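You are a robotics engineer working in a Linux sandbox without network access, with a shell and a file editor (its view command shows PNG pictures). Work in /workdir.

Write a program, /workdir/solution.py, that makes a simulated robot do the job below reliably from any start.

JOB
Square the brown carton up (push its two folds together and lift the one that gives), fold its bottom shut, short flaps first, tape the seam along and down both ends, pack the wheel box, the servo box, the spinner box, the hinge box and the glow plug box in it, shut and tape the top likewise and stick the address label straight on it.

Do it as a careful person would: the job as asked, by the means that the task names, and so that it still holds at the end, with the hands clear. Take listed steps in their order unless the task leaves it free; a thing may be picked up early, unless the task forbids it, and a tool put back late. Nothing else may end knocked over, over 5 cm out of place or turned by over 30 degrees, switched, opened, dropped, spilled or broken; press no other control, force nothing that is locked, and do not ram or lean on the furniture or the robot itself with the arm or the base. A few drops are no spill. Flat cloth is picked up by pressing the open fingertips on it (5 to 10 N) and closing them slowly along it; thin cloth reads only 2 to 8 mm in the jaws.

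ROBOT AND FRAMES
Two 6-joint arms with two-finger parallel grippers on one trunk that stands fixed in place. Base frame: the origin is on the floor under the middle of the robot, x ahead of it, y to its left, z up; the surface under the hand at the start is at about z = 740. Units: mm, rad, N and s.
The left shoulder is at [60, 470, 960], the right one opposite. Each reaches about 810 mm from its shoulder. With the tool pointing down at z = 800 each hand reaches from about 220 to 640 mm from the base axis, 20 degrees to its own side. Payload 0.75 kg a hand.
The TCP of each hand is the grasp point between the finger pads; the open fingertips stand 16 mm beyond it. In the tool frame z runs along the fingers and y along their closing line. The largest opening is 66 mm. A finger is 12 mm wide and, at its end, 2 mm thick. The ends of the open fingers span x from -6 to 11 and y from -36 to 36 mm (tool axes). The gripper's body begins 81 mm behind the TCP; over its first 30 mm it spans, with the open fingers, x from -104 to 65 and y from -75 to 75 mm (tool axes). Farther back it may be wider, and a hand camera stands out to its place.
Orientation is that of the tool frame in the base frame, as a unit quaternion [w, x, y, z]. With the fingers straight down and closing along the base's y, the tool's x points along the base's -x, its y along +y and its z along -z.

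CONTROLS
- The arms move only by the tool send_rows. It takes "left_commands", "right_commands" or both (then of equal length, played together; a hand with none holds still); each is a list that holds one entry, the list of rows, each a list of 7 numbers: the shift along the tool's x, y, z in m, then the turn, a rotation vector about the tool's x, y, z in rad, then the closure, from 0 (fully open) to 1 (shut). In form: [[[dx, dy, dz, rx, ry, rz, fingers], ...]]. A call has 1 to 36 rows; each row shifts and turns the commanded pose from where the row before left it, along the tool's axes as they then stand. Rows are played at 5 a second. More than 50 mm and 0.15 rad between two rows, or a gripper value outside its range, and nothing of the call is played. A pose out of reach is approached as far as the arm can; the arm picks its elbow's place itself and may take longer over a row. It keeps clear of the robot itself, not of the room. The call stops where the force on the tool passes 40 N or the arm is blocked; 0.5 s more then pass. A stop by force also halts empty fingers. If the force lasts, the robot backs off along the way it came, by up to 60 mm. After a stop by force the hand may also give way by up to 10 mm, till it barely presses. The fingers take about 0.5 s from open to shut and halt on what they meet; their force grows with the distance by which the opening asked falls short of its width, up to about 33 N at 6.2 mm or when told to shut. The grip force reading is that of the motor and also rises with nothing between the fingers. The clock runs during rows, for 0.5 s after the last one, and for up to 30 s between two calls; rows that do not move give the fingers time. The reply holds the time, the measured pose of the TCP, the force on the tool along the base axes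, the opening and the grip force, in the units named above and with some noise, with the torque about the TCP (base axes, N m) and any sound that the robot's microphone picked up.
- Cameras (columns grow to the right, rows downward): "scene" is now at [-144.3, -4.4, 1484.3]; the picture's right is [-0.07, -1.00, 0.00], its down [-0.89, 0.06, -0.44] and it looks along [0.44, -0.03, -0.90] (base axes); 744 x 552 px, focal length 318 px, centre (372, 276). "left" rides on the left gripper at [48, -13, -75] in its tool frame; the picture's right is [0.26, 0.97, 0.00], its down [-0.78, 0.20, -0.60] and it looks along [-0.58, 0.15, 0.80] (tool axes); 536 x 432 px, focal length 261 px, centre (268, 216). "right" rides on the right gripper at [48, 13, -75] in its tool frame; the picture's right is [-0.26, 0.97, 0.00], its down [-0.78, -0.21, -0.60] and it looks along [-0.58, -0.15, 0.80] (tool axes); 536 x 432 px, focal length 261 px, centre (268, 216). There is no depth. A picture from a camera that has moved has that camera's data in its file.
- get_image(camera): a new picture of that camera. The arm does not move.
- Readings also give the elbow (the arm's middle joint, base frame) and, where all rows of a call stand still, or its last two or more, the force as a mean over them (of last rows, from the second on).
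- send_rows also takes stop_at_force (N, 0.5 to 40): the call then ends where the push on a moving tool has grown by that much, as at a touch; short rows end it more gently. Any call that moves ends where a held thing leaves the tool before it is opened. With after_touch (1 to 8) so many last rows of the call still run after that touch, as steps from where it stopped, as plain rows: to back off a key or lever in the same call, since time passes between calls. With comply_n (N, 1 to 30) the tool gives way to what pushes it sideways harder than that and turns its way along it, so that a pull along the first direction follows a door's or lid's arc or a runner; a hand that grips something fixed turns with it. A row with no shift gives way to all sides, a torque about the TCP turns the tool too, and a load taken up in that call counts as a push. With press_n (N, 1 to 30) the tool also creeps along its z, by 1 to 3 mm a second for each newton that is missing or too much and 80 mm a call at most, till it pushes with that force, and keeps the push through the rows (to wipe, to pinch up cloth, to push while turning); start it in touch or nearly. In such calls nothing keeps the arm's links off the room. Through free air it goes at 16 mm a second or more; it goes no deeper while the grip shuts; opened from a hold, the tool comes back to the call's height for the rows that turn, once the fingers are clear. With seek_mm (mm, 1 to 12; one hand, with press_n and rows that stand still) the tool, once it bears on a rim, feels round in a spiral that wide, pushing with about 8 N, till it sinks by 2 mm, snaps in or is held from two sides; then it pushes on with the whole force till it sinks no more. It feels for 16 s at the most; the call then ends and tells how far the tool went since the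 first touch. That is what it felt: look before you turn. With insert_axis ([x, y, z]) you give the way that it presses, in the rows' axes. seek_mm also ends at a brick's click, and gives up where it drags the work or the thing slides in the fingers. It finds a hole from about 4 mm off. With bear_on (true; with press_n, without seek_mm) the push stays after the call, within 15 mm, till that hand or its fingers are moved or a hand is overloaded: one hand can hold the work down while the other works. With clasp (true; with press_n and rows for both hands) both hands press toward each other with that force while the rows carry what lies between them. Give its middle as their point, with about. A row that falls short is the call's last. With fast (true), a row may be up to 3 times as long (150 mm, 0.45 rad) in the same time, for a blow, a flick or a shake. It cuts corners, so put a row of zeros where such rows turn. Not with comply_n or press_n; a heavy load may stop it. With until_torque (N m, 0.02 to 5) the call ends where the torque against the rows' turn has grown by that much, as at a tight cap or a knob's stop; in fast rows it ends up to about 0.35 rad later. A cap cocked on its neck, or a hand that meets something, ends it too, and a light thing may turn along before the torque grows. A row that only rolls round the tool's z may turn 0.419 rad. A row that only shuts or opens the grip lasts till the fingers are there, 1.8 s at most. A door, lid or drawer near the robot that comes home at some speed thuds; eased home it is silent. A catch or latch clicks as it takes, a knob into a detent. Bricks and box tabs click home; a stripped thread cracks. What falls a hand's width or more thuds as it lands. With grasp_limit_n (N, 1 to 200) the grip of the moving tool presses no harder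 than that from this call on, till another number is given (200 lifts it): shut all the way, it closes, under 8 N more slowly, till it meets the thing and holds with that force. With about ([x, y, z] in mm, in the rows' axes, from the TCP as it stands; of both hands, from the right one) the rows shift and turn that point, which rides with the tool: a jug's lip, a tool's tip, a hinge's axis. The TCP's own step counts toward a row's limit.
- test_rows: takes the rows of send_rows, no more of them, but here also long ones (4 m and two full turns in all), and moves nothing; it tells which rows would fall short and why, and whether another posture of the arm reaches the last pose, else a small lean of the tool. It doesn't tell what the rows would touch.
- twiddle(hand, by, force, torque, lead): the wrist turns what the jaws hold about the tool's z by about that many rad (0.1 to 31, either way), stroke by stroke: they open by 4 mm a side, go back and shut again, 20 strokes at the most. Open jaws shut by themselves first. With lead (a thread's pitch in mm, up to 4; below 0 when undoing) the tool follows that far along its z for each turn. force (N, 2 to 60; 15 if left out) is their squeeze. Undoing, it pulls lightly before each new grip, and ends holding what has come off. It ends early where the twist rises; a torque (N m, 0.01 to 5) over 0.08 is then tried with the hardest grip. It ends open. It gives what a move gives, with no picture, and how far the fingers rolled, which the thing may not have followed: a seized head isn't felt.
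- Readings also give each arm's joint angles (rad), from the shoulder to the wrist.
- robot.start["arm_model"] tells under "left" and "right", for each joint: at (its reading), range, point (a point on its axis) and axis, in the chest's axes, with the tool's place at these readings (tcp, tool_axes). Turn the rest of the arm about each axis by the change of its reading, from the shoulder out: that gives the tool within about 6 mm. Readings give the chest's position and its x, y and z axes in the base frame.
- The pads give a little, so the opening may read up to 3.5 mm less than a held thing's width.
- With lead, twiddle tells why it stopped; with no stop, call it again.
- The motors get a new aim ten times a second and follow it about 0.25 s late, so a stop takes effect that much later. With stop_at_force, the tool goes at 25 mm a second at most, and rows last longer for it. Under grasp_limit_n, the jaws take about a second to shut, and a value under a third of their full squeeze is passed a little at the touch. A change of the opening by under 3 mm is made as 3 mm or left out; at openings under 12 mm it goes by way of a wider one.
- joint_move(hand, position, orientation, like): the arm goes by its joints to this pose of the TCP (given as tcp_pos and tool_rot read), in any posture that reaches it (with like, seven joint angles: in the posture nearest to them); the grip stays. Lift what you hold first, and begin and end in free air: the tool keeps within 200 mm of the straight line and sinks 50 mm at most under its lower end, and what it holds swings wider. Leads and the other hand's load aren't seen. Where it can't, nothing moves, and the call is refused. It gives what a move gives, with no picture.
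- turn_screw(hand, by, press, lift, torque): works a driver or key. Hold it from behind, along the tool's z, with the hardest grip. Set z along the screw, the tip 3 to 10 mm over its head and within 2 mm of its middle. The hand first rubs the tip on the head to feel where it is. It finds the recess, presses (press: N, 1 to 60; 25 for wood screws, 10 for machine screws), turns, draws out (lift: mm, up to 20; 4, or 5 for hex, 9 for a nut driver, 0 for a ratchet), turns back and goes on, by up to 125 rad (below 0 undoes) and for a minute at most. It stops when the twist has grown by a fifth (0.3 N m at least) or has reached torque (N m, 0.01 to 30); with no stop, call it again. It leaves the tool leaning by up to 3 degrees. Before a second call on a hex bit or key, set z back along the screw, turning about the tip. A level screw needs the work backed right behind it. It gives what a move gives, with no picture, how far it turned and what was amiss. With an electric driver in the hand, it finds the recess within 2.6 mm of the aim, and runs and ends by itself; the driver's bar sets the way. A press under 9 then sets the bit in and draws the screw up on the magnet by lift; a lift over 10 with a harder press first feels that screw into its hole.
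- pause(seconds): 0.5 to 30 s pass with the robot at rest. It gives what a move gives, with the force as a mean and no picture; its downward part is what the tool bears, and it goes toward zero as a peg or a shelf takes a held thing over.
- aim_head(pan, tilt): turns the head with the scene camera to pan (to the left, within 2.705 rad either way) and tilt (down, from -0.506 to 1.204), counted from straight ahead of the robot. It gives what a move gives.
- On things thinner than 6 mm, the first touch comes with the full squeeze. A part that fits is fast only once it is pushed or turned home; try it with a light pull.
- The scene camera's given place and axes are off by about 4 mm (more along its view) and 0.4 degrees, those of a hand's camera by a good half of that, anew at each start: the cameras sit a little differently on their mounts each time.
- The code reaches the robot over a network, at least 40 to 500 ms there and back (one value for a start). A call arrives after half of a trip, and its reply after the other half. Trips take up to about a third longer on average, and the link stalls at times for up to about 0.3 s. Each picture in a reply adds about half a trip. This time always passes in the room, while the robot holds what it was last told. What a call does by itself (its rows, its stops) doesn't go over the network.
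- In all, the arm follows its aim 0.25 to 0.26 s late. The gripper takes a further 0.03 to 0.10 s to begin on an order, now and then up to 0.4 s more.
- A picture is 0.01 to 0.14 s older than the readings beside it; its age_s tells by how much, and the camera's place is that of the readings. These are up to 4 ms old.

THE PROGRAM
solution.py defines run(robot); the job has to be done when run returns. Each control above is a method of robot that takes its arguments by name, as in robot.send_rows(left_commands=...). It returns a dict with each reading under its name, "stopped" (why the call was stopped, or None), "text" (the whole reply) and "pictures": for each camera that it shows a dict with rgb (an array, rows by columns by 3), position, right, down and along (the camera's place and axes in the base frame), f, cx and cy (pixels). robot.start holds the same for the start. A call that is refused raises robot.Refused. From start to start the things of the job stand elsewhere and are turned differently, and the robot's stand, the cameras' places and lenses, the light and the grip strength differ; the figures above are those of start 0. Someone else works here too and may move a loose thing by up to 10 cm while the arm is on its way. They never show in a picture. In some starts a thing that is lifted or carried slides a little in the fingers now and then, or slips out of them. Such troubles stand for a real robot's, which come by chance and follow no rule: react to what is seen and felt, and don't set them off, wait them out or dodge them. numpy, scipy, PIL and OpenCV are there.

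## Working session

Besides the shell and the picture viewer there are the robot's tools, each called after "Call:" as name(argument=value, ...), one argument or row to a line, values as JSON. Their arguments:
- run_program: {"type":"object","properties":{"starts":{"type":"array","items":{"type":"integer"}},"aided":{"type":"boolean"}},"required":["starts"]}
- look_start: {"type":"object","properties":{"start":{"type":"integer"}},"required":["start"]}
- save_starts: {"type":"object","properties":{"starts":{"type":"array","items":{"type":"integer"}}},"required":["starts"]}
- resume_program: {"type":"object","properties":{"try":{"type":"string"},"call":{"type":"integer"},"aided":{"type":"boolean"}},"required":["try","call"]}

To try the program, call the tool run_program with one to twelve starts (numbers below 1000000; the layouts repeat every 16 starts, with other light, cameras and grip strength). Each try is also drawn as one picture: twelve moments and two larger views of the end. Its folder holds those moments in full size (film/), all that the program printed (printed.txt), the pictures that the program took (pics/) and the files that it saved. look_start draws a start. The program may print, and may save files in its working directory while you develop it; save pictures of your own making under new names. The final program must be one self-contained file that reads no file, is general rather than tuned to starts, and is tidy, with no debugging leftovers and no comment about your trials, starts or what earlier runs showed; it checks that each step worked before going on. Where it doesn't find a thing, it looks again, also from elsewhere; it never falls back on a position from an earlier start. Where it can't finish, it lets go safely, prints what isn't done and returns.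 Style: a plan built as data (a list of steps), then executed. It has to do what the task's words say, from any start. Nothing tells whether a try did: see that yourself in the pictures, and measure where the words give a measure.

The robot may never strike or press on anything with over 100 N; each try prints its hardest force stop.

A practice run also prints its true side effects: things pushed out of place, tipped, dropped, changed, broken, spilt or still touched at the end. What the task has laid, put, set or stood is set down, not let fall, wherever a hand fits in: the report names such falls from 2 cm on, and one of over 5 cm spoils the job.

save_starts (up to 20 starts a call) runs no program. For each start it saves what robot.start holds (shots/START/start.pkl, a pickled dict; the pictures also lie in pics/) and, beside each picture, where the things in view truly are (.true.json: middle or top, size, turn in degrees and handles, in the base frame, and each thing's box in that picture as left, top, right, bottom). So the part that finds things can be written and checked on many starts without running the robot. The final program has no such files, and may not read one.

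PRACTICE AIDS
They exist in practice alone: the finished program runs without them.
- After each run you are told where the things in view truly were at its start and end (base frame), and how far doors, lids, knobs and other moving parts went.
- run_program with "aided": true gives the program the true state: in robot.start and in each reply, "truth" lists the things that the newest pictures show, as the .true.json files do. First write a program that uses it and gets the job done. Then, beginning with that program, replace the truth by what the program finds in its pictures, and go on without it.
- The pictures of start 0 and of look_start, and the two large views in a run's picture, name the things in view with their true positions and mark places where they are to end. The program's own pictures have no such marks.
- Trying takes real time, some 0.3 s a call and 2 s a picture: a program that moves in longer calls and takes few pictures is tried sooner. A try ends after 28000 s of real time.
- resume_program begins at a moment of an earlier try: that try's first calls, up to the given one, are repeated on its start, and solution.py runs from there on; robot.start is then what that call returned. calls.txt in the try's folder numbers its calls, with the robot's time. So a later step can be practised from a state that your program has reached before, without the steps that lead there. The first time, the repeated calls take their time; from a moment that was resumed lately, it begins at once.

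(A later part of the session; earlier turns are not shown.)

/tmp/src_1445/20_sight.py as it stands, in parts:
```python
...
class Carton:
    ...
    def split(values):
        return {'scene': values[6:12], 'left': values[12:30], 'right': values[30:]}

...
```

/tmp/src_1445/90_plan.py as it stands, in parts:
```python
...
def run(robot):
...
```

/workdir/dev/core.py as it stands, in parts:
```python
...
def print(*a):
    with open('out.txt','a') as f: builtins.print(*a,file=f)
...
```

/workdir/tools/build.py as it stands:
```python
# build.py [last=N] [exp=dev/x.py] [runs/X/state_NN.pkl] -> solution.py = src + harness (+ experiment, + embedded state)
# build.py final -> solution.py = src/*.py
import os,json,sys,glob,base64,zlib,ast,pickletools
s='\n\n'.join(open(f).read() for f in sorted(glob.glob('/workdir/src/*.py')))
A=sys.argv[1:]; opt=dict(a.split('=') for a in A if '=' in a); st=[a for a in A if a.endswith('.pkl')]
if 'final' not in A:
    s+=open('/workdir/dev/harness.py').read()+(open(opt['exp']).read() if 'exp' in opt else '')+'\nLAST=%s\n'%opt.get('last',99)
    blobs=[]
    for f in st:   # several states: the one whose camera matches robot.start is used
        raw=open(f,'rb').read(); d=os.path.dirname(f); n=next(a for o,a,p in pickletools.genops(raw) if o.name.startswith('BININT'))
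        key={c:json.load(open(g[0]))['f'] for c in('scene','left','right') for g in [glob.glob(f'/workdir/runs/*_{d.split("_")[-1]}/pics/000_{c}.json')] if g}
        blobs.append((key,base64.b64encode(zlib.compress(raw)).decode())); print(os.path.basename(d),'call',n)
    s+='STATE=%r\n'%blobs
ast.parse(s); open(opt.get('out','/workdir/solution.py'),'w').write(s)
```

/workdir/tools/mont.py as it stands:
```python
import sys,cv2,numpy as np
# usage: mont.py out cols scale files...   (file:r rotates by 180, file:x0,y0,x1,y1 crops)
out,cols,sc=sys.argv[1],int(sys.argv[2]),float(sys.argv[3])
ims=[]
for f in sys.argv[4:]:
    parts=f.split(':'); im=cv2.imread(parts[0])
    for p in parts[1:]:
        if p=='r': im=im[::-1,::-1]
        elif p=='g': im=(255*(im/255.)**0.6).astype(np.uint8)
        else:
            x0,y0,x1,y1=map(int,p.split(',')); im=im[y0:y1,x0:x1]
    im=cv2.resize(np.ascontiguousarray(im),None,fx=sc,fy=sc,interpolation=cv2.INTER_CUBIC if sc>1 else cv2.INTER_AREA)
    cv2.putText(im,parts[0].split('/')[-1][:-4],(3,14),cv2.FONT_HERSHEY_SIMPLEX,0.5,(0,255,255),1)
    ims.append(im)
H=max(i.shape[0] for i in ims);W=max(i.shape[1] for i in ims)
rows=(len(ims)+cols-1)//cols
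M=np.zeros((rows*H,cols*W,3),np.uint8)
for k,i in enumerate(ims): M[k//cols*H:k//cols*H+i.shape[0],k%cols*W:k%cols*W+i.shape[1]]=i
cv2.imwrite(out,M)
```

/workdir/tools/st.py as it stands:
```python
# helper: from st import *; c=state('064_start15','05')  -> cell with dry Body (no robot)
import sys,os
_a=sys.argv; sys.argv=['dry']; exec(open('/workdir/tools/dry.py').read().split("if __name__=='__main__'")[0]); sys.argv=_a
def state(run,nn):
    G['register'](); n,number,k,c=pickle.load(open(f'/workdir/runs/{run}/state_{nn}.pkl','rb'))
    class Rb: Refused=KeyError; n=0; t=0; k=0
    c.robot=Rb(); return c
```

View /workdir/v/w2.png

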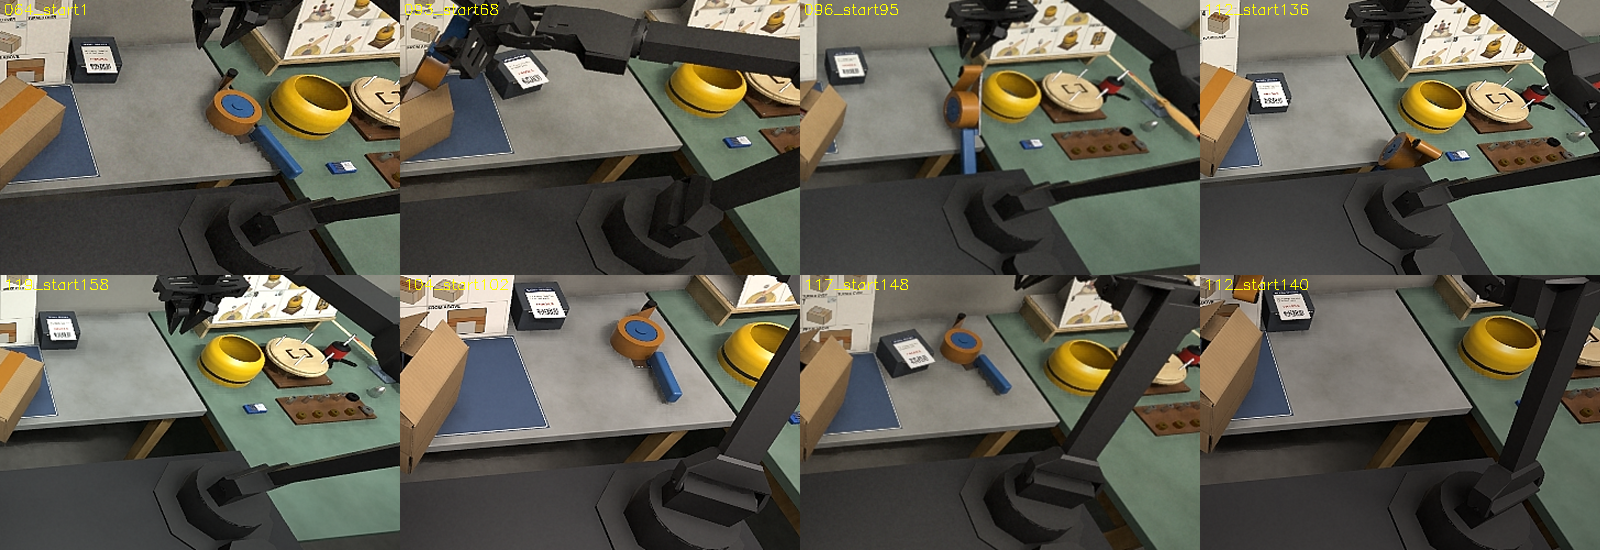

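```bash
cd /workdir; cat dev/x4.py; cd runs; python3 - <<'E'
import re,glob,subprocess
fs=[]
for d in sorted(glob.glob('126_start*')):
    if d.endswith('171'): continue
    t=open(d+'/out.txt').read().split('END')[1]
    v=re.findall(r'look (v\d+[slr])',t); print(d,v)
    for k,x in enumerate(v[-3:]):
        subprocess.run(['cp',f'{d}/{x}.png',f'/tmp/{d[9:]}{x[-1]}{k}.png']); fs.append(f'/tmp/{d[9:]}{x[-1]}{k}.png')
open('/tmp/fs','w').write(' '.join(fs))
E
```

```text
def peek(cell,arm,eye,target):
    eye,target=apply(cell.carton.frame,eye),apply(cell.carton.frame,target); az=yaw_of(target-eye)
    try:
        if cell.visit({arm:[cell.camera_at(arm,eye,target,az+r) for r in(0,PI,.5,-.5,2.5,-2.5,1.5,-1.5)]},{arm:66}): cell.look(arm)
        else: log('no peek',eye)
        cell.park(arm)
    except Trouble: pass
def experiment(cell,number):
    if not steps(cell,number,LAST) or LAST<99: return
    peek(cell,cell.left,(290,-20,110),(110,0,10)); peek(cell,cell.right,(-260,70,130),(-110,0,10))
126_start167 ['v091l', 'v092r']
126_start168 ['v094l', 'v095r']
126_start169 ['v089l', 'v090r']
126_start170 ['v097l', 'v098r']
126_start172 ['v095l', 'v096r']
126_start173 ['v088l', 'v089r']
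126_start174 ['v090l', 'v091r']
126_start176 ['v098r']
126_start177 ['v092l', 'v093r']
126_start181 ['v091l', 'v092r']
126_start182 ['v097l', 'v098r']
```

```bash
cd /workdir; python3 tools/mont.py v/w.png 6 0.62 $(for f in $(cat /tmp/fs); do echo $f:60,0,480,330; done)
```

```text
(no output)
```

View /workdir/v/w.png

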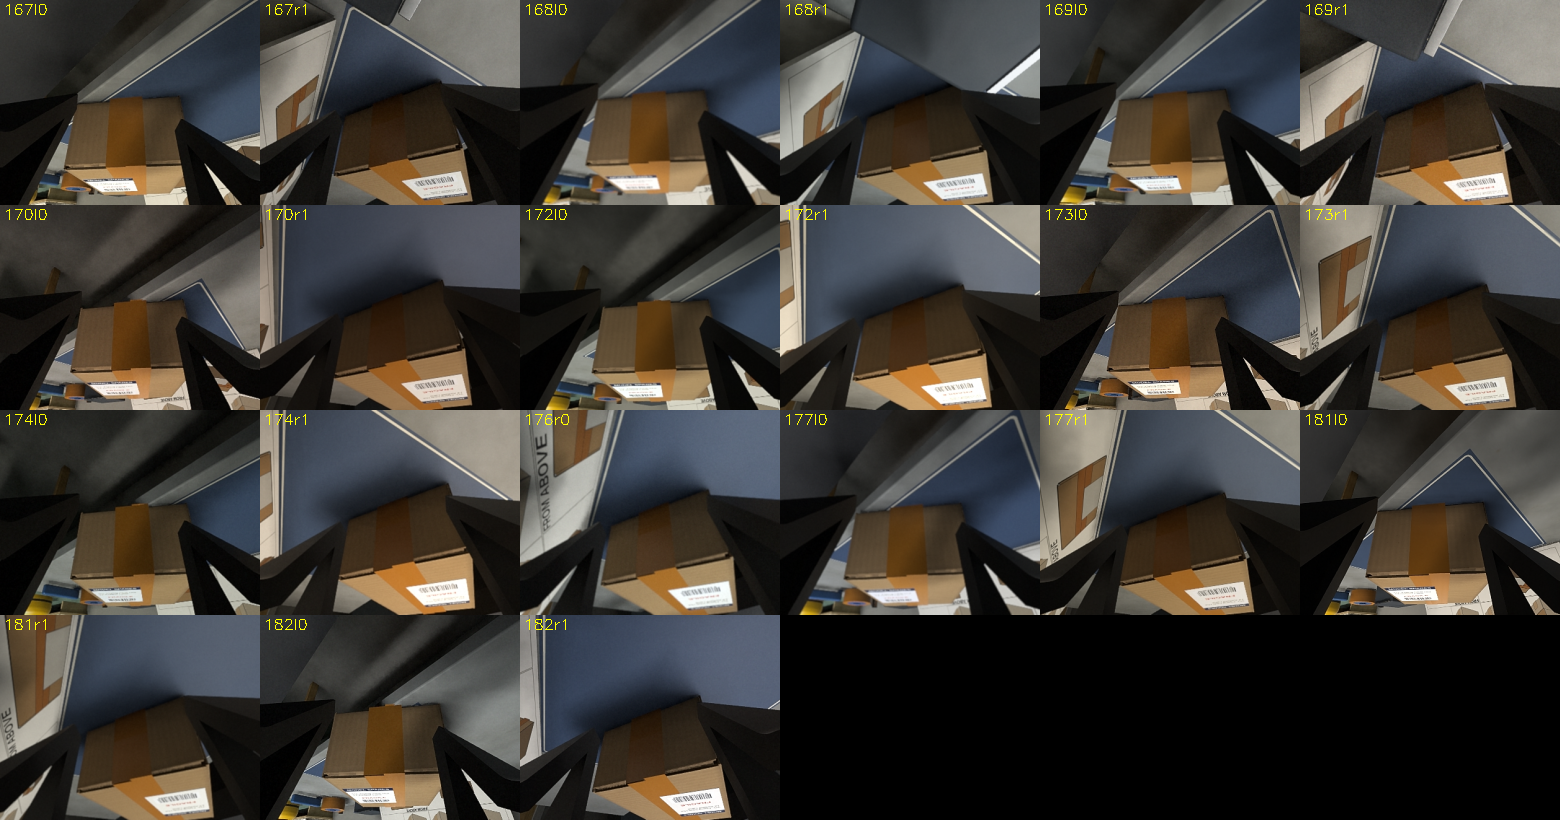

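```bash
cd /workdir; cat src/70_boxes.py src/80_label.py
```

```text
# ---------------------------------------------------------------- the boxes

# Where each box goes: along the seam, and on which side of it. The tall ones stay clear of the short flaps' sweep.
SLOTS = {'wheel box': (64, 1), 'servo box': (3, 1), 'spinner box': (8, -1), 'hinge box': (-62, 1),
         'glow plug box': (-62, -1)}


def across(lie, quarter):
    return lie[1 - quarter % 2]


def greatest_roll(lie, quarter):
    """How far the hand may lean along its closing line, with the higher finger still well down beside the box."""
    return min(rad(14), (lie[2] - 14) / (across(lie, quarter) + 10))


def box_grasp(lie, quarter=0, pitch=17, skew=0, side=0):
    """The tool's pose in a box's frame: turned by some quarters, pitched about the closing line, askew, and rolled
    to one side."""
    roll = side * greatest_roll(lie, quarter)
    height = max(lie[2] - 20, 2.5 + 8.5 * np.sin(rad(pitch)) + (across(lie, quarter) / 2 + 10) * abs(roll))
    ahead = 10 if lie[0] > 80 else (lie[2] - height) / 2 * np.tan(rad(pitch - 17))
    axes = rot_z(rad(skew)) @ rot_x(roll) @ tool_axes((-np.sin(rad(pitch)), 0, -np.cos(rad(pitch))), x=X)
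    return pose(axes=rot_z(quarter * PI / 2)) @ tool_at(vec(-ahead, 0, height), axes, TIP)


@motion('left', 60, wrist=1, quarter=(0, 2))
def grasp_of_a_box(cell, _, name, **grasp):
    """From where the hand looks at a box, where it grasps it, and the box lifted over its neighbours."""
    frame, lie = cell.boxes[name]
    if across(lie, grasp['quarter']) + 0.45 * abs(grasp.get('skew', 0)) > 59:
        return []
    at = frame @ box_grasp(lie, **grasp)
    return [shifted(at, -85 * at[:3, 2]), shifted(at, -40 * at[:3, 2]), at, shifted(at, 50 * Z)]


@motion('left', 60, quarter=(0, 2, 1, 3), pitch=(17, 30, 40, 48), skew=(0, 16, -16, 28, -28), side=(0, 1, -1))
def carrying_aside(cell, arm, name, spot, quarter, pitch, skew, side):
    lie = cell.boxes[name][1]
    run = grasp_of_a_box.make(cell, arm, name, quarter=quarter, pitch=pitch, skew=skew, side=side)
    down = spot @ shifted(box_grasp(lie, quarter, pitch), abs(side) * 2 * Z)
    return run and run + [shifted(down, 50 * Z), down, shifted(down, -70 * down[:3, 2])]


def over_the_slot(carton, name):
    along, side = SLOTS[name]
    return carton.base @ pose((0.3 * along, 15, 222), tool_axes(-Z, x=-side * Y))


@motion('left', 50, ('carton', 'bench'))
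def lowering_into_the_carton(cell, _, name, lie):
    """Near the carton's ends the box goes down aslant, so that the hand passes the short flaps."""
    along, side = SLOTS[name]
    base, lean = cell.carton.base, np.sign(along) * rad(15) * (abs(along) > 30)
    slot = base @ pose((along, side * (21 if lie[0] > 80 else 35), 7 if lean else 5), rot_z(-side * PI / 2))
    slot = turned(slot, -lean * base[:3, 1], apply(base, (along - np.sign(along) * lie[1] / 2, 0, 7)))
    down = slot @ box_grasp(lie)
    up = Z - np.tan(lean) * base[:3, 0]
    return [over_the_slot(cell.carton, name), shifted(down, 85 * up), shifted(down, 40 * up), down]


def at_box(cell, action, name):
    """A motion as it applies to one box."""
    return action._replace(width=cell.boxes[name][1][1] + 16, touched=(name,))


def can_be_taken(cell, name, frame, action=grasp_of_a_box):
    """Whether a box that lies there can be taken beside the open carton, with reach to spare: as packing needs it,
    or by the grasps of another motion."""
    packing = Carton('upright', cell.packing_place, flaps=rad([-50, 0, -50, 0]))
    supposed = cell.supposing(boxes={**cell.boxes, name: (frame, cell.boxes[name][1])},
                              carton=cell.carton if cell.carton.stance == 'upright' else packing)
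    cost, ways = supposed.weigh(at_box(cell, action, name)._replace(make=grasp_of_a_box.make), name=name)
    return cost < 13 and bool(cell.left.ways([shifted(p, 16 * cell.left.outward(p)) for p in ways[cell.left].run]))


def pick_box(cell, action, name):
    """Grasps a box in the best way of a motion that begins with its grasp. Returns that way."""
    arm = cell.left

    def box_stays():
        before, lie = cell.boxes[name]
        found = cell.box_in(cell.look(arm), name, (before, (130, 130)))
        if found and np.array_equal(found[1], lie):
            cell.boxes[name] = found
        else:
            cell.see_box(name)
        frame, now = cell.boxes[name]
        turn = wrap(plan_of(frame)[2] - plan_of(before)[2], PI)
        cell.boxes[name] = on_bench(*frame[:2, 3], plan_of(before)[2] + turn), now
        return norm(frame[:2, 3] - before[:2, 3]) < 14 and abs(turn) < 0.2 and np.array_equal(now, lie)

    way = cell.approach(at_box(cell, action, name), box_stays, name=name)[arm]
    width = across(cell.boxes[name][1], way.option['quarter'])
    cell.move({arm: way.run[1]}, widths={arm: width + 20 + abs(way.option.get('skew', 0)) / 4})
    cell.settle(arm)
    frame, lie = cell.boxes[name]
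    found = cell.box_in(cell.look(arm), name, (frame, (130, 130)))
    if found and gap(found[0], frame)[0] > 14:
        cell.move({arm: way.run[0]})
        raise Trouble(f'the {name} no longer lies under the fingers')
    cell.move({arm: way.run[2]}, speed=60, dwell=1)
    cell.pinch(name, {arm: width - 2}, 5)
    arm.hold(name, inverse(frame) @ way.run[2], [(0, 0, lie[2] / 2, norm(lie[:2]) / 2)],
             [shifted(way.run[3], 70 * Z - 20 * arm.outward(frame)), way.run[3], way.run[2], way.run[0]])
    return way


def set_down(cell):
    """Opens the left hand's fingers a little. Returns whether its box was still between them."""
    arm = cell.left
    held = arm.width > arm.girth - 6
    cell.grip({arm: arm.girth + 9})
    arm.hold(None)
    return held


def room_needed(cell, carton):
    """Balls (centres, radii) that cover where the carton will stand, and where the left hand goes to square it up."""
    taping, packing = on_bench(*cell.taping_place), on_bench(*cell.packing_place)
    centres = np.vstack([apply(taping, [(0, 0, 20)]), apply(packing, grid((-55, 0, 55), (-20, 20), 20))])
    radii = vec(160, *[105] * 6)
    if carton.stance == 'lying':
        track = cell.supposing(boxes={}, carton=carton).choose(push_on_the_folds)[cell.left].track
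        hand, sizes = cell.left.balls(track, 0)
        edge = apply(carton.base, grid(np.linspace(-110, 110, 9), [(LENGTH + WIDTH) / 2 - 15], 10))
        centres, radii = np.vstack([centres, edge, *hand]), np.r_[radii, [28] * 9, np.tile(sizes + 8, len(hand))]
    return centres, radii


def keeps_out(lie, frame, room):
    return (box_distance(*block(lie * (-0.5, -0.5, 0), lie * (0.5, 0.5, 1), frame), room[0]) > room[1]).all()


def may_stay(cell, name, room):
    frame, lie = cell.boxes[name]
    return keeps_out(lie, frame, room) and can_be_taken(cell, name, frame, carrying_aside)


def free_spots(cell, name, room, count=5):
    """The nearest frames to which a box can be moved; if none is left from which it can be packed, then others."""
    (frame, lie), shoulder = cell.boxes[name], cell.left.shoulder
    places = apply(cell.mat, grid(np.arange(FRONT_EDGE + 45, 160, 22), np.arange(LEFT_EDGE - 45, 200, -22), 10))
    reach = norm((places - shoulder)[:, :2], axis=1)
    gaps = np.min([box_distance(*box, places) for box in cell.obstacles('bench', name).values()], axis=0)
    usable = (reach > 230) & (reach < 600) & (gaps > lie[1] / 2 + 30) & (gaps > lie[0] / 2 + 12)
    effort = (norm(places - frame[:3, 3], axis=1) + 3 * np.maximum(0, lie[0] / 2 + 40 - gaps)
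              + 5 * np.maximum(0, reach - 530))
    turn = plan_of(frame)[2] - yaw_of(frame[:3, 3] - shoulder)
    free = [on_bench(*place[:2], turn + yaw_of(place - shoulder)) for place in places[usable][effort[usable].argsort()]]
    free, spots = [spot for spot in free if keeps_out(lie, shifted(spot, -12 * Y), room)], []
    for action in (grasp_of_a_box, carrying_aside):
        for spot in free:
            if (len(spots) < count and all(gap(spot, other)[0] > 40 for other in spots)
                    and can_be_taken(cell, name, shifted(spot, -12 * Y), action)):
                spots.append(spot)
        if spots:
            break
    return spots


def move_aside(cell, name, room):
    arm = cell.left
    way = pick_box(cell, carrying_aside._replace(shared=choices(spot=free_spots(cell, name, room))), name)
    cell.move({arm: way.run[3]}, speed=100)
    cell.make_sure_of(arm)
    cell.swing({arm: way._replace(track=way.track[4 * DENSITY:])}, speed=150)
    cell.move({arm: way.run[5]}, speed=60, dwell=1)
    if arm.at[2, 3] > arm.goal[2, 3] + 15:
        raise Mishap(f'something lies where the {name} was to go')
    held = set_down(cell)
    cell.move({arm: way.run[6]})
    if not held:
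        raise Trouble(f'the {name} has slipped out of the fingers')
    cell.boxes[name] = way.option['spot'], cell.boxes[name][1]


def make_room(cell):
    """Moves aside the boxes that are in the way of the carton or would be out of reach behind it, and the flat carton
    if a hand has no room beside it."""
    nudge = needed_nudge(cell)
    room = room_needed(cell, nudged(cell.carton, **nudge) if nudge else cell.carton)
    for name in sorted(cell.boxes, key=lambda name: cell.boxes[name][0][1, 3]):
        if not may_stay(cell, name, room):
            move_aside(cell, name, room)
    if nudge:
        nudge_carton(cell, nudge)


def has_room(cell):
    cell.park()
    view = cell.look()
    for name in cell.boxes:
        cell.see_box(name, view)
    if needed_nudge(cell):
        return False
    centres, radii = room_needed(cell, cell.carton)
    return all(may_stay(cell, name, (centres, radii - 8)) for name in cell.boxes)


def pack(cell, name):
    arm = cell.left
    cell.park(cell.right)
    if not arm.held:
        if not can_be_taken(cell, name, cell.boxes[name][0]):
            move_aside(cell, name, room_needed(cell, cell.carton))
        pick_box(cell, grasp_of_a_box, name)
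        cell.move({arm: arm.way_back[1::-1]})
        cell.make_sure_of(arm)
    cell.see_carton()
    way = cell.approach(lowering_into_the_carton, name=name, lie=cell.boxes[name][1])[arm]
    cell.make_sure_of(arm)
    cell.move({arm: way.run[1:]}, speed=[150, 120, 50], dwell=1)
    if set_down(cell):
        del cell.boxes[name]
    cell.move({arm: way.run[2::-1]})


def is_packed(cell, name):
    """Whether the fingers have set the box down in the carton, or the hand's camera sees it there.
    If not, it is found again on the bench."""
    arm = cell.left
    if name in cell.boxes and not arm.held:
        looking = cell.visit({arm: [over_the_slot(cell.carton, name)]}, {arm: FULL_OPENING})
        if looking and lies_inside(cell.look(arm), name, cell.carton):
            del cell.boxes[name]
        else:
            cell.see_box(name)
    return name not in cell.boxes
# ---------------------------------------------------------------- the label

PINCHED_AT = vec(-40, 0, 0)  # in the label's frame
# The fingertips' way from there, ahead and up. The label droops, so the hand draws back as it lays it down.
PEELING = [(-42, 12), (0, 3), (-12, 6), (-25, 30), (-25, 110)]
LAYING = [(16, 80), (16, 52), (9, 40), (4, 25), (0, 8)]
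LEAVING = [(0, 12), (-32, 13), (-70, 40), (-70, 90)]
DABS = (47, 28, 9, -9, -28, -47)


def label_place(carton, side):
    """Where the label goes: on one long flap, along the seam."""
    return carton.frame @ pose((0, 34 * side, LONG_HINGE + CARD))


def label_route(frame, grasp, keys):
    return [frame @ shifted(grasp, (ahead, 0, up)) for ahead, up in keys]


def label_grasp(facing, tilt, swerve, **_):
    return tool_at(PINCHED_AT, rot_y(rad(tilt)) @ tool_axes(heading(rad(swerve)), y=facing * Z), TIP)


@motion('right', 24, ('label', 'carton'), side=(1, -1), facing=(1, -1), tilt=(20, 28, 36), swerve=(0, -15, 15, 30))
def work_with_the_label(cell, _, **option):
    """The hand pinches the label's free end, peels it off its feeder, lays it on the carton and draws away."""
    peeling = label_route(cell.label, label_grasp(**option), PEELING)
    laying = label_route(label_place(cell.carton, option['side']), label_grasp(**option), LAYING + LEAVING)
    return peeling + [blend(peeling[-1], laying[0], k / 4) for k in (1, 2, 3)] + laying


def take_label(cell):
    arm = cell.right

    def label_stays():
        before, seen = cell.label, find_label(cell.look(), (cell.label, (110, 110)))
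        cell.label = before if seen is None else seen
        return gap(before, cell.label)[0] < 12

    cell.park()
    cell.see_carton()
    cell.see_label()
    way = cell.approach(work_with_the_label, label_stays)[arm]
    cell.settle(arm)
    cell.move({arm: way.run[1]}, speed=60, dwell=1)
    cell.grip({arm: 0})
    cell.move({arm: way.run[2:9]}, speed=[30, 50, 100] + [150] * 4)
    arm.hold('label', label_grasp(**way.option), np.c_[grid((-30, 0, 30), (-20, 20), -20), [20] * 6], way.run[4::-1])


def drooping(x, y, yaw, *bends):
    """The white part of a label that hangs from the fingers as three stiff strips, having slid in them a little."""
    frame, strips = pose(PINCHED_AT, rot_y(bends[0])) @ pose((x, y, 0), rot_z(yaw)) @ pose(-17 * X), []
    for length, bend in zip((38, 38, 23.5), (0, *bends[1:])):
        frame = frame @ pose(axes=rot_y(bend))
        strips.append(apply(frame, cuboid((0, -38, 0), (length, 38, 0))))
        frame = frame @ pose(38 * X)
    return np.array(strips)


def holds_label(cell):
    """Whether the head sees the label in the fingers; notes how it sits there."""
    arm = cell.right
    if not arm.held:
        return False
    view, frame, tilt = cell.look(), arm.at @ inverse(arm.grasp), np.arccos(abs(arm.grasp[2, 1]))
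    (x, y, yaw, *_), support = fit([(view, whitish(view))], lambda values: apply(frame, drooping(*values)),
                                   (0, 0, 0, tilt, 0.25, 0.1), (5, 8, 0.15, 0.02, 0.1, 0.1), (12, 8, 4, 3))
    if support < 0.4:
        arm.hold(None)
        return False
    arm.grasp = turned(shifted(arm.grasp, (-x, -y, 0)), -yaw * Z, PINCHED_AT)
    return True


@motion('right', 0, side=(1, -1))
def laying_of_the_label(cell, arm, side):
    return label_route(label_place(cell.carton, side), arm.grasp, LAYING + LEAVING)


@motion('left', 44, ('carton', 'other arm'), tilt=(42, 34, 50), facing=(1, -1))
def pressing_on(cell, _, side, tilt, facing):
    """Dabs all along the label; rubbing would drag the carton."""
    axes = tool_axes(-Z - np.tan(rad(tilt)) * X, y=facing * Y)
    keys = [(95, 80), (60, 35)] + [(x, z) for x in DABS for z in (14, -11, -11, -11, 14)] + [(-40, 70)]
    return [label_place(cell.carton, side) @ tool_at(vec(x, 0, z), axes, TIP - 8.5 * facing * X) for x, z in keys]


def stick_label(cell):
    """The right hand lays the label down and lets go once the left one presses on it."""
    left, right = cell.arms
    if not right.held:
        raise Trouble('no hand holds the label')
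    laying = cell.approach(laying_of_the_label)[right]
    pressing = cell.choose(pressing_on, side=laying.option['side'])
    cell.swing(pressing, {left: pressing_on.width})
    cell.settle(right)
    cell.move({right: laying.run[1:len(LAYING)]}, speed=40)
    cell.move(legs(pressing, 1, 15), speed=70)
    cell.move({right: laying.run[len(LAYING):]}, speed=[20, 30, 100, 100], widths={right: 8})
    right.hold(None)
    cell.label_on_top = label_place(cell.carton, laying.option['side'])
    cell.move(legs(pressing, 15), speed=70)


def label_is_on(cell):
    """Whether the label lies flat, straight and wholly on the carton's top."""
    if cell.label_on_top is None:
        return False
    cell.park()
    top, view = cell.see_carton().frame @ pose((LONG_HINGE + CARD) * Z), cell.look()
    (x, y, yaw), support = fit([(view, whitish(view))],
                               lambda p: apply(top @ pose((*p[:2], 0), rot_z(p[2])), LABEL_WHITE),
                               plan_of(inverse(top) @ cell.label_on_top), (15, 15, 0.1), (12, 8, 4, 3))
    return support > 0.7 and abs(yaw) < rad(6) and abs(x) < LENGTH / 2 - LABEL_HALF[0] and abs(y) < 44
```

```bash
cd /workdir; sed -n '/== 14/,/== 15/p' runs/126_start167/out.txt | cut -c1-170 | head -60; sed -n '/== 2 /,/== 3/p' runs/126_start176/out.txt | grep -v '^    m' | cut -c1-170 | head -30
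```

```text
== 14 pack the servo box (call 158, 357s, cpu 26)
   way grasp_of_a_box l {'quarter': 0, 'name': 'servo box'} cost 1.0 slack 0.39 q5 0.87 q3 1.96 {}
    m 159  360s l[340 291 848] e[ 7.2 -1.8  2.8] 0.8 F[ 7 -4 -1] w60.8 g0
    look v049l 160 
    m 161  361s l[327 287 805] e[ 5.6 -2.9  4.4] 0.6 F[2 0 2] w64.8 g0
    m 162  362s l[327 287 805] e[-0.4 -0.7 -0.9] 0.4 F[ 2 -1  3] w64.8 g0
    m 163  363s l[327 287 805] e[-0.5  0.2 -1.3] 0.2 F[-3  1  1] w64.8 g0
    look v050l 164 
    m 165  365s l[315 286 767] e[-0.5  1.1 -0.4] 0.4 F[ 2 -2  3] w64.8 g0
    m 166  367s l[315 286 767] e[-1.5  1.  -0.6] 0.3 F[ 3 -1 10] w44.0 g34
     TEXT 167 ['stopped in row 5 (left hand): the held thing left the tool; the commanded pose is now the measured one']
  TROUBLE a move was cut short: stopped in row 5 (left hand): the held thing left the tool; the commanded pose is now the measured one
    m 167  369s l[299 298 887] e[  2.1  -2.2 -11.5] 0.6 F[-1  1  0] w0.0 g26
    m 170  372s l[301 295 876] e[ 0.3  0.3 -0.1] 0.1 F[ 1 -1 -1] w20.0 g0 r[ 328 -421 1083] e[-0.2  0.2  0.2] 0.2 F[1 0 0] w20.0 g0
    m 171  375s l[ 318  297 1140] e[-1.   1.   0.1] 0.2 F[-6  4 -5] w20.0 g0
    m 172  377s r[ 327 -421 1143] e[ 0.6 -0.   0.7] 0.4 F[-5 -1 -5] w20.0 g0
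    m 173  379s l[346  27 962] e[-0.8  3.6 -0.5] 0.5 F[-6 10 -3] w66.0 g0
    look v051l 174 
    look v052s 175 
  CHECK FAILED pack the servo box
    m 176  380s r[ 330 -420 1080] e[-0.2  0.6  2.3] 0.5 F[6 2 2] w20.0 g0
   way grasp_of_a_box l {'quarter': 0, 'name': 'servo box'} cost 1.1 slack 0.31 q5 0.88 q3 1.96 {}
    m 177  383s l[336 294 848] e[ 2.  -1.   3.4] 0.8 F[ 6 -3 -3] w61.0 g0
    look v053l 178 
    m 179  384s l[324 291 805] e[ 1.2 -2.   2.5] 0.3 F[ 2 -1  3] w65.0 g0
    m 180  385s l[324 291 805] e[-0.5 -1.1 -1.4] 0.2 F[ 0 -1  3] w65.0 g0
    m 181  386s l[324 291 805] e[ 0.1  1.  -1.6] 0.4 F[-2  0 -4] w65.0 g0
    look v054l 182 
    m 183  388s l[312 292 767] e[ 0.6  0.9 -1.6] 0.4 F[ 2 -1  3] w65.0 g0
    m 184  390s l[312 292 767] e[ 0.3  1.1 -1.8] 0.2 F[ 3 -2 11] w43.9 g33
    m 185  391s l[296 303 887] e[ 1.2  1.  -2.3] 0.2 F[ 0  0 -6] w43.9 g34
    look v055s 186 
   carton upright [360.  21.] az 65 corner 92 [-47.  -0. -46.  -0.] sup 1.00
   way lowering_into_the_carton l {'name': 'servo box', 'lie': array([62., 45., 30.])} cost 1.5 slack 0.24 q5 1.45 q3 0.90 {}
    m 187  394s l[346  28 962] e[-1.4  3.5 -6.3] 0.5 F[-7 11 -4] w43.9 g33
    look v056s 188 
    m 189  397s l[332  38 772] e[ 1.3 -0.4  1.2] 0.8 F[-2  1  9] w43.9 g32
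    m 190  399s l[332  38 772] e[-1.   3.4 -8.6] 0.9 F[ 1 -1  2] w52.8 g0
    m 191  401s l[346  28 962] e[ 2.4  1.6 -6.4] 0.7 F[ 0  0 -4] w52.9 g0
== 15 pack the spinner box (call 191, 401s, cpu 29)
== 2 make room for the carton (call 34, 42s, cpu 7)
   way push_on_the_folds l {'facing': -1, 'skew': 0, 'offset': 0} cost 6.5 slack 0.43 q5 0.37 q3 1.52 {}
   way push_on_the_folds r {'facing': 1, 'skew': 0, 'offset': 0} cost 4.9 slack 0.54 q5 0.79 q3 2.41 {'own stand': 10}
   way carrying_aside l {'quarter': 2, 'pitch': 17, 'skew': 0, 'side': 0, 'spot': array([373., 231.,   2.]), 'name': 'glow plug box'} cost 3.2 slack 0.47 q5 1.07 q3 1.34 
    look v022l 36 
    look v023l 40 
   way carrying_aside l {'quarter': 0, 'pitch': 17, 'skew': 0, 'side': 0, 'spot': array([505., 186.,   2.]), 'name': 'servo box'} cost 2.4 slack 0.33 q5 0.82 q3 1.18 {'wh
    look v024l 49 
    look v025l 53 
     TEXT 56 ['stopped in row 3 (left hand): the held thing left the tool; the commanded pose is now the measured one']
  TROUBLE a move was cut short: stopped in row 3 (left hand): the held thing left the tool; the commanded pose is now the measured one
    look v026s 63 
   way push_on_the_folds l {'facing': -1, 'skew': 0, 'offset': 0} cost 6.5 slack 0.43 q5 0.37 q3 1.52 {}
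   way push_on_the_folds r {'facing': 1, 'skew': 0, 'offset': 0} cost 4.9 slack 0.54 q5 0.79 q3 2.41 {'own stand': 10}
  CHECK FAILED make room for the carton
   way push_on_the_folds l {'facing': -1, 'skew': 0, 'offset': 0} cost 6.5 slack 0.43 q5 0.37 q3 1.52 {}
   way push_on_the_folds r {'facing': 1, 'skew': 0, 'offset': 0} cost 4.9 slack 0.54 q5 0.79 q3 2.41 {'own stand': 10}
   way carrying_aside l {'quarter': 0, 'pitch': 17, 'skew': 0, 'side': 0, 'spot': array([505., 186.,   2.]), 'name': 'servo box'} cost 2.8 slack 0.35 q5 0.83 q3 1.21 {'wh
    look v027l 65 
    look v028l 69 
   way carrying_aside l {'quarter': 0, 'pitch': 17, 'skew': 0, 'side': 1, 'spot': array([330., 364.,   1.]), 'name': 'wheel box'} cost 5.7 slack 0.34 q5 0.80 q3 0.97 {'gl
    look v029l 78 
    look v030l 82 
    look v031s 91 
   way push_on_the_folds l {'facing': -1, 'skew': 0, 'offset': 0} cost 6.5 slack 0.43 q5 0.37 q3 1.52 {}
   way push_on_the_folds r {'facing': 1, 'skew': 0, 'offset': 0} cost 4.9 slack 0.54 q5 0.79 q3 2.41 {'own stand': 10}
== 3 square the carton up (call 91, 140s, cpu 24)
```

```bash
cd /workdir; sed -n '1,215p' src/20_sight.py
```

```text
# ---------------------------------------------------------------- pictures

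class View:
    """A picture, where its camera truly was, and what stood in its way: balls (centres, radii) and boxes."""

    def __init__(self, picture, arm=None, balls=(np.zeros((0, 3)), np.zeros(0)), screens=(STAND,)):
        self.rgb = np.asarray(picture['rgb'], np.float32)
        self.focal, self.middle = picture['f'], vec(picture['cx'], picture['cy'])
        axes = Rotation.from_matrix(np.column_stack([picture['right'], picture['down'], picture['along']]))
        self.pose = self.told = pose(picture['position'], axes.as_matrix())
        self.arm, self.balls, self.screens = arm, balls, screens
        self.doubtful = np.zeros(self.rgb.shape[:2], np.float32)
        if arm:
            self.joints = arm.joints.copy()
            self.residue = inverse(arm.ideal(arm.joints)) @ arm.read_pose
            self.mount = inverse(arm.read_pose) @ self.told
            self.pose = self.placed(arm.errors)

    def placed(self, errors):
        """The camera's pose under a guess at its errors (those of its arm, if it rides on one)."""
        if not self.arm:
            return self.told @ pose(errors[:3], rot(errors[3:]))
        mount = pose(self.mount[:3, 3] + errors[12:15], rot(errors[15:18]) @ self.mount[:3, :3])
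        return self.arm.true(self.joints, errors) @ self.residue @ mount

    @property
    def eye(self):
        return self.pose[:3, 3]

    def project(self, points, camera=None):
        local = apply(inverse(self.pose if camera is None else camera), points)
        return local[..., :2] / np.maximum(local[..., 2:], 1) * self.focal + self.middle

    def onto(self, pixels, height):
        """The points at some height that show in these pixels."""
        rays = (pixels - self.middle) / self.focal @ self.pose[:3, :2].T + self.pose[:3, 2]
        return self.eye + rays * (height - self.eye[2]) / rays[..., 2:]

    def sees(self, points, margin=4):
        """Which points lie inside the picture and are not hidden."""
        pixels = self.project(points)
        inside = ((pixels > margin) & (pixels < vec(*self.rgb.shape[1::-1]) - margin)).all(-1)
        centres, radii = self.balls[0] - self.eye, self.balls[1]
        far = norm(points - self.eye, axis=-1, keepdims=True)
        depth = (points - self.eye) / far @ centres.T
        square = (centres ** 2).sum(1)
        blocked = (depth > 0) & (depth < far) & (square - depth ** 2 < radii ** 2) & (square > 2 * radii ** 2)
        return inside & ~blocked.any(-1) & ~self.screened(points) & (self.sample(pixels, self.doubtful) < 0.5)

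    def screened(self, points):
        hidden = np.zeros(points.shape[:-1], bool)
        for frame, half in self.screens:
            eye = apply(inverse(frame), self.eye)
            rays = apply(inverse(frame), points) - eye + 1e-9
            low, high = (-half - 3 - eye) / rays, (half + 3 - eye) / rays
            enter, leave = np.minimum(low, high).max(-1), np.maximum(low, high).min(-1)
            hidden |= (enter < leave) & (enter > 0) & (enter < 1)
        return hidden

    def sample(self, pixels, image):
        """The image's values at an array of pixel places; zero outside it."""
        places = np.float32(np.clip(pixels - 0.5, -9, 9999)).reshape(1, -1, 2)
        parts = [cv2.remap(image, places[:, i:i + 30000], None, cv2.INTER_LINEAR)[0]
                 for i in range(0, places.shape[1], 30000)]
        return np.concatenate(parts or [image[0, :0]]).reshape(pixels.shape[:-1] + image.shape[2:])

    def at(self, points, image):
        return self.sample(self.project(points), image)

    def covered_by(self, solids, margin=0):
        """1 for the pixels on which convex solids fall, or within some pixels of them."""
        mask = np.zeros(self.rgb.shape[:2], np.uint8)
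        for pixels in np.clip(self.project(solids), -5000, 5000):
            cv2.fillConvexPoly(mask, cv2.convexHull(np.int32(pixels)), 1)
        return cv2.dilate(mask, np.ones((2 * margin + 1,) * 2, np.uint8))

    def profiles(self, pixels, normals, offsets, image):
        """The image along short lines through the pixels, smoothed a little across them."""
        lines = pixels[:, None] + normals[:, None] * offsets[..., None]
        return sum(self.sample(lines + k * normals[:, None, ::-1] * (1, -1), image) for k in (-1, 0, 1)) / 3

    def balance(self, grey):
        """Works out colour measures, given the colour that the bare bench has in this camera."""
        red, green, blue = np.moveaxis(cv2.GaussianBlur(self.rgb, (0, 0), 0.6) / np.float32(grey), 2, 0)
        self.light = (red + green + blue) / 3
        a, b = red - (green + blue) / 2, 0.866 * (green - blue)
        self.hue, self.saturation = deg(np.arctan2(b, a)), np.hypot(a, b) / (self.light + 0.08)
        self.redness = cv2.blur(red - green, (3, 3)) / (cv2.blur(red + green, (3, 3)) + 0.01)
        return self

    def tint(self, hue, spread, low, high):
        """0 to 1 for each pixel: how far its saturation goes from low to high, if it is near a hue (degrees)."""
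        off = np.abs(wrap(self.hue - hue, 360))
        return np.float32(ramp(self.saturation, low, high) * ramp(off, 1.3 * spread, 0.7 * spread))


def ramp(values, low, high):
    return np.clip((values - low) / (high - low), 0, 1)


def peaks(scores, offsets):
    """For each row of scores, the offset of its peak and the score there (zero if the peak is at an end)."""
    rows, best = np.arange(len(scores)), scores.argmax(1)
    k = np.clip(best, 1, len(offsets) - 2)
    a, b, c = (scores[rows, k + d] for d in (-1, 0, 1))
    share = np.clip(0.5 * (a - c) / np.minimum(a - 2 * b + c, -1e-6), -1, 1)
    return offsets[k] + share * (offsets[1] - offsets[0]), np.where(best == k, b, 0)


def grid(xs, ys, z=0):
    return np.array([(x, y, z) for x in xs for y in ys], float)


def on_bench(x, y, yaw):
    return pose((x, y, BENCH), rot_z(yaw))


def plan_of(frame):
    return vec(*frame[:2, 3], yaw_of(frame[:3, 0]))


# ---------------------------------------------------------------- fitting shapes to pictures
# A shape is an array of convex solids, each given by its corners.

SIGNS = np.array([(x, y, z) for x in (-1, 1) for y in (-1, 1) for z in (-1, 1)], float)


def cuboid(low, high):
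    return (vec(*high) + low + SIGNS * (vec(*high) - low)) / 2


def outline(view, shape, count=150):
    """Points along a shape's outline, as weights on its corners, and the outward normals in the picture."""
    pixels = view.project(shape).reshape(-1, 2)
    hulls = [k * len(solid) + cv2.convexHull(np.float32(solid), returnPoints=False).ravel()
             for k, solid in enumerate(pixels.reshape(len(shape), -1, 2))]
    starts, ends = np.concatenate(hulls), np.concatenate([np.roll(hull, -1) for hull in hulls])
    runs = pixels[ends] - pixels[starts]
    lengths = norm(runs, axis=1) + 1e-9
    normals = runs[:, ::-1] * (1, -1) / lengths[:, None]
    spacing = max(1.5, cv2.arcLength(cv2.convexHull(np.float32(pixels)), True) / count)
    counts = np.round(lengths / spacing).astype(int)
    edge = np.repeat(np.arange(len(counts)), counts)
    share = np.concatenate([(np.arange(n) + 0.5) / max(n, 1) for n in counts])
    weights = np.zeros((len(edge), len(pixels)))
    weights[np.arange(len(edge)), starts[edge]], weights[np.arange(len(edge)), ends[edge]] = 1 - share, share
    beside = view.project(weights @ shape.reshape(-1, 3)) + 0.2 * normals[edge]
    beyond = beside @ normals.T - (pixels[starts] * normals).sum(1)
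    firsts = np.cumsum([0] + [len(hull) for hull in hulls[:-1]])
    free = (np.maximum.reduceat(beyond, firsts, axis=1) > 0).all(1)
    return weights[free], normals[edge][free]


def search(view, image, shape, frame, reach, yaws, step):
    """Shifts (by up to reach) and turns a shape's frame to where the image best shows it. Returns frame and score."""
    steps = np.arange(-reach, reach + 1e-6, step)
    shifts = grid(steps, steps)
    best = frame, 0
    for yaw in yaws:
        trial = turned(frame, yaw * Z, frame[:3, 3])
        weights, normals = outline(view, apply(trial, shape), 70)
        points = weights @ apply(trial, shape).reshape(-1, 3)
        out = 1.2 * step * normals @ view.pose[:3, :2].T
        places = points + shifts[:, None]
        falls = view.at(places - out, image) - view.at(places + out, image)
        scores = (falls * ~view.screened(places + out)).mean(1) if len(points) else np.zeros(1)
        if scores.max() > best[1]:
            best = shifted(trial, shifts[scores.argmax()]), scores.max()
    return best


def edges_in(image):
    """A marker that finds where an image falls off near a shape's outline."""
    def mark(view, shape, reach):
        weights, normals = outline(view, shape)
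        seen = view.sees(weights @ shape.reshape(-1, 3))
        weights, normals = weights[seen], normals[seen]
        if not seen.any():
            return weights, normals, normals, 0
        pixels = view.project(weights @ shape.reshape(-1, 3))
        offsets = np.arange(-reach - 2.5, reach + 2.51, 0.5)
        kernel = np.float32([[1, 2, 3, 3, 2, 0, -2, -3, -3, -2, -1]]) / 11
        falls = cv2.filter2D(view.profiles(pixels, normals, offsets, image), -1, kernel)[:, 5:-5]
        shift, fall = peaks(falls - 0.1 * (offsets[5:-5] / reach) ** 2, offsets[5:-5])
        pixels = pixels + normals * shift[:, None]
        inner, outer = (view.sample(pixels + k * normals, view.light) for k in (-3, 3))
        found = (fall > 0.25) & (inner > 0) & (outer > 0)
        return weights[found], normals[found], pixels[found], seen.sum()
    return mark


def adjust(sights, model, guess, spread, reaches):
    """Fits values so that shapes match pictures. A sight is a view and a marker; model(values) gives a camera pose
    and a shape for each. Returns the values and, for each sight, how many marks agree and how many were in sight."""
    steps = np.zeros(len(guess))
    for reach in reaches:
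        marks = []
        for (view, marker), (camera, shape) in zip(sights, model(guess + steps * spread)):
            view.pose = camera
            marks.append(marker(view, shape, reach))

        def misses(trial):
            placed = model(guess + trial * spread)
            return [((view.project(weights @ shape.reshape(-1, 3), camera) - pixels) * normals).sum(1)
                    for (view, _), (camera, shape), (weights, normals, pixels, _) in zip(sights, placed, marks)]

        def softened(trial):
            miss, scale = np.concatenate(misses(trial)), max(0.8, reach / 5)
            return np.r_[np.sign(miss) * scale * np.sqrt(np.log1p((miss / scale) ** 2)), 1.5 * trial]

        steps = least_squares(softened, steps, max_nfev=6).x
    return guess + steps * spread, np.array([((np.abs(miss) < 1.5).sum(), mark[3])
                                             for miss, mark in zip(misses(steps), marks)])
```

```bash
cd /workdir; cat tools/vw.py; cat tools/ed.py; cat tools/dryall; ls tools; sed -n 1,40p tools/dry.py 2>/dev/null
```

```text
# helper: view(run,'v061l') -> (View, dict) from harness files
exec(open('/workdir/tools/st.py').read())
def view(run,name):
    d=pickle.load(open(f'/workdir/runs/{run}/{name}.pkl','rb')); p=d['pose']
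    v=View(dict(rgb=cv2.imread(f'/workdir/runs/{run}/{name}.png')[:,:,::-1],f=d['f'],cx=d['cx'],cy=d['cy'],position=p[:3,3],right=p[:3,0],down=p[:3,1],along=p[:3,2]),None,d['balls'],d['screens'])
    v.balance(d['grey']); v.arm=name[-1]!='s' or None
    if d['carton']: d['C']=Carton(*d['carton'])
    return v,d
def sub(f,*pairs):
    f='/workdir/'+f; s=open(f).read()
    for a,b in zip(pairs[::2],pairs[1::2]):
        assert s.count(a)==1,(f,a,s.count(a)); s=s.replace(a,b)
    open(f,'w').write(s)
#!/bin/bash
cd /workdir/tools; (python3 dry.py 0 1 2 3 4 5 6 7 > /tmp/a.txt 2>&1 &  python3 dry.py 8 9 10 11 12 13 14 15 > /tmp/b.txt 2>&1; wait); cat /tmp/a.txt /tmp/b.txt | grep -v 'joint_move\|deepest\|close\|touch\|excess\|shut\|work_with_the_gun' | sed 's/  */ /g; s/, name: .*} cost/} cost/' | cut -c1-190
brief
build.py
cal.py
cal2.py
dry.py
dryall
dump.py
ed.py
fric.py
geo.py
gunin.py
guns
gunv.py
gunways.py
kp.py
last
lay.py
mont.py
off.py
over
plot.py
rect.py
scan.py
show
sounds
sq
sq2
sq3
st.py
surv.py
t1.py
t2.py
t3.py
t4.py
t5.py
views.py
vw.py
# dry.py [layouts...]: kinematic dry run of the plan with perfect perception; prints chosen ways and troubles
import sys,os,pickle,subprocess,time
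sys.path.insert(0,'/workdir/tools'); from surv import load,MATS,START
subprocess.run(['python3','/workdir/tools/build.py','out=/tmp/dry_%d.py'%os.getpid()]); os.chdir('/tmp')
G={'__name__':'sol'}; exec(open('/tmp/dry_%d.py'%os.getpid()).read(),G); globals().update({k:v for k,v in G.items() if k not in('load','__name__')})
LOG=[]; G['log']=lambda *a:LOG.append(' '.join(map(str,a))); G['save']=lambda *a:None
def put(a,q): a.aim=a.joints=np.array(q); a.read_pose=a.ideal(q)
def play(self,tracks,widths=None):
    n=max(len(t) for t in tracks.values()); self.robot.t+=n*.2+.8
    for a,t in tracks.items():
        t=np.array(t); j=np.abs(np.diff(t,axis=0,prepend=[a.aim])).max()
        if j>.9: LOG.append(f'   JUMP {a.side} {j:.2f}')
        put(a,t[-1]); w=(widths or {}).get(a)
        if w is not None:
            a.width=min(66,float(np.ravel(w)[-1]))
            if a.width==0 and n==4:
                tip=apply(a.goal,TIP); a.width=2.5
                for k,(f,lie) in self.boxes.items():
                    if norm(tip-f[:3,3])<45: a.width=lie[int(abs(a.goal[:3,1]@f[:3,1])>.7)]-2
                if norm(tip-apply(self.gun,HELD_AT))<30: a.width=21.6
def call(self,c,**k):
    self.heard=''
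    self.robot.t+=k.get('seconds',0)
def byj(self,a,q): put(a,q); LOG.append('   joint_move '+a.side); self.robot.t+=2
Body.play=play; Body.call=call; Body.go_by_joints=byj; Body.settle=lambda *a,**k:None
Carton.fitted=lambda s,v:s; Cell.look=lambda s,a=None:None; Cell.see_carton=lambda s,*a:s.carton; Cell.carton_stays=lambda s:True
Cell.see_box=Cell.see_gun=Cell.see_label=lambda *a:None; Cell.box_in=lambda s,v,n,r:s.boxes[n]
G["shows_tape"]=lambda *a,**k:True; G["holds_gun"]=lambda *a:True; G["find_gun"]=G["find_label"]=lambda *a:None
_ch=Body.choose
def why(self,action,**det):
    try: return _ch(self,action,**det)
    except Trouble:
        make,sides,width,touched,shared,options=action; arms=[getattr(self,k) for k in sides]; obstacles=self.obstacles(*touched)
        for _,common in shared[:2]:
          for a in arms:
            for _,o in options[:int(os.environ.get('N',6))]:
                run=make(self,a,**o,**common,**det); W=a.ways(run)
                if not run: continue
                if W: LOG.append(f'  why {a.side[0]} {o} '+' | '.join('awk %.0f '%w+str({k:round(v) for k,v in self.gaps(a,t,width,obstacles,[self.other(a).aim] if len(arms)==1 else ()).items() if v<0}) for w,t in W)); continue
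                bad=[i for i,p in enumerate(run) if not a.postures(p)]
```

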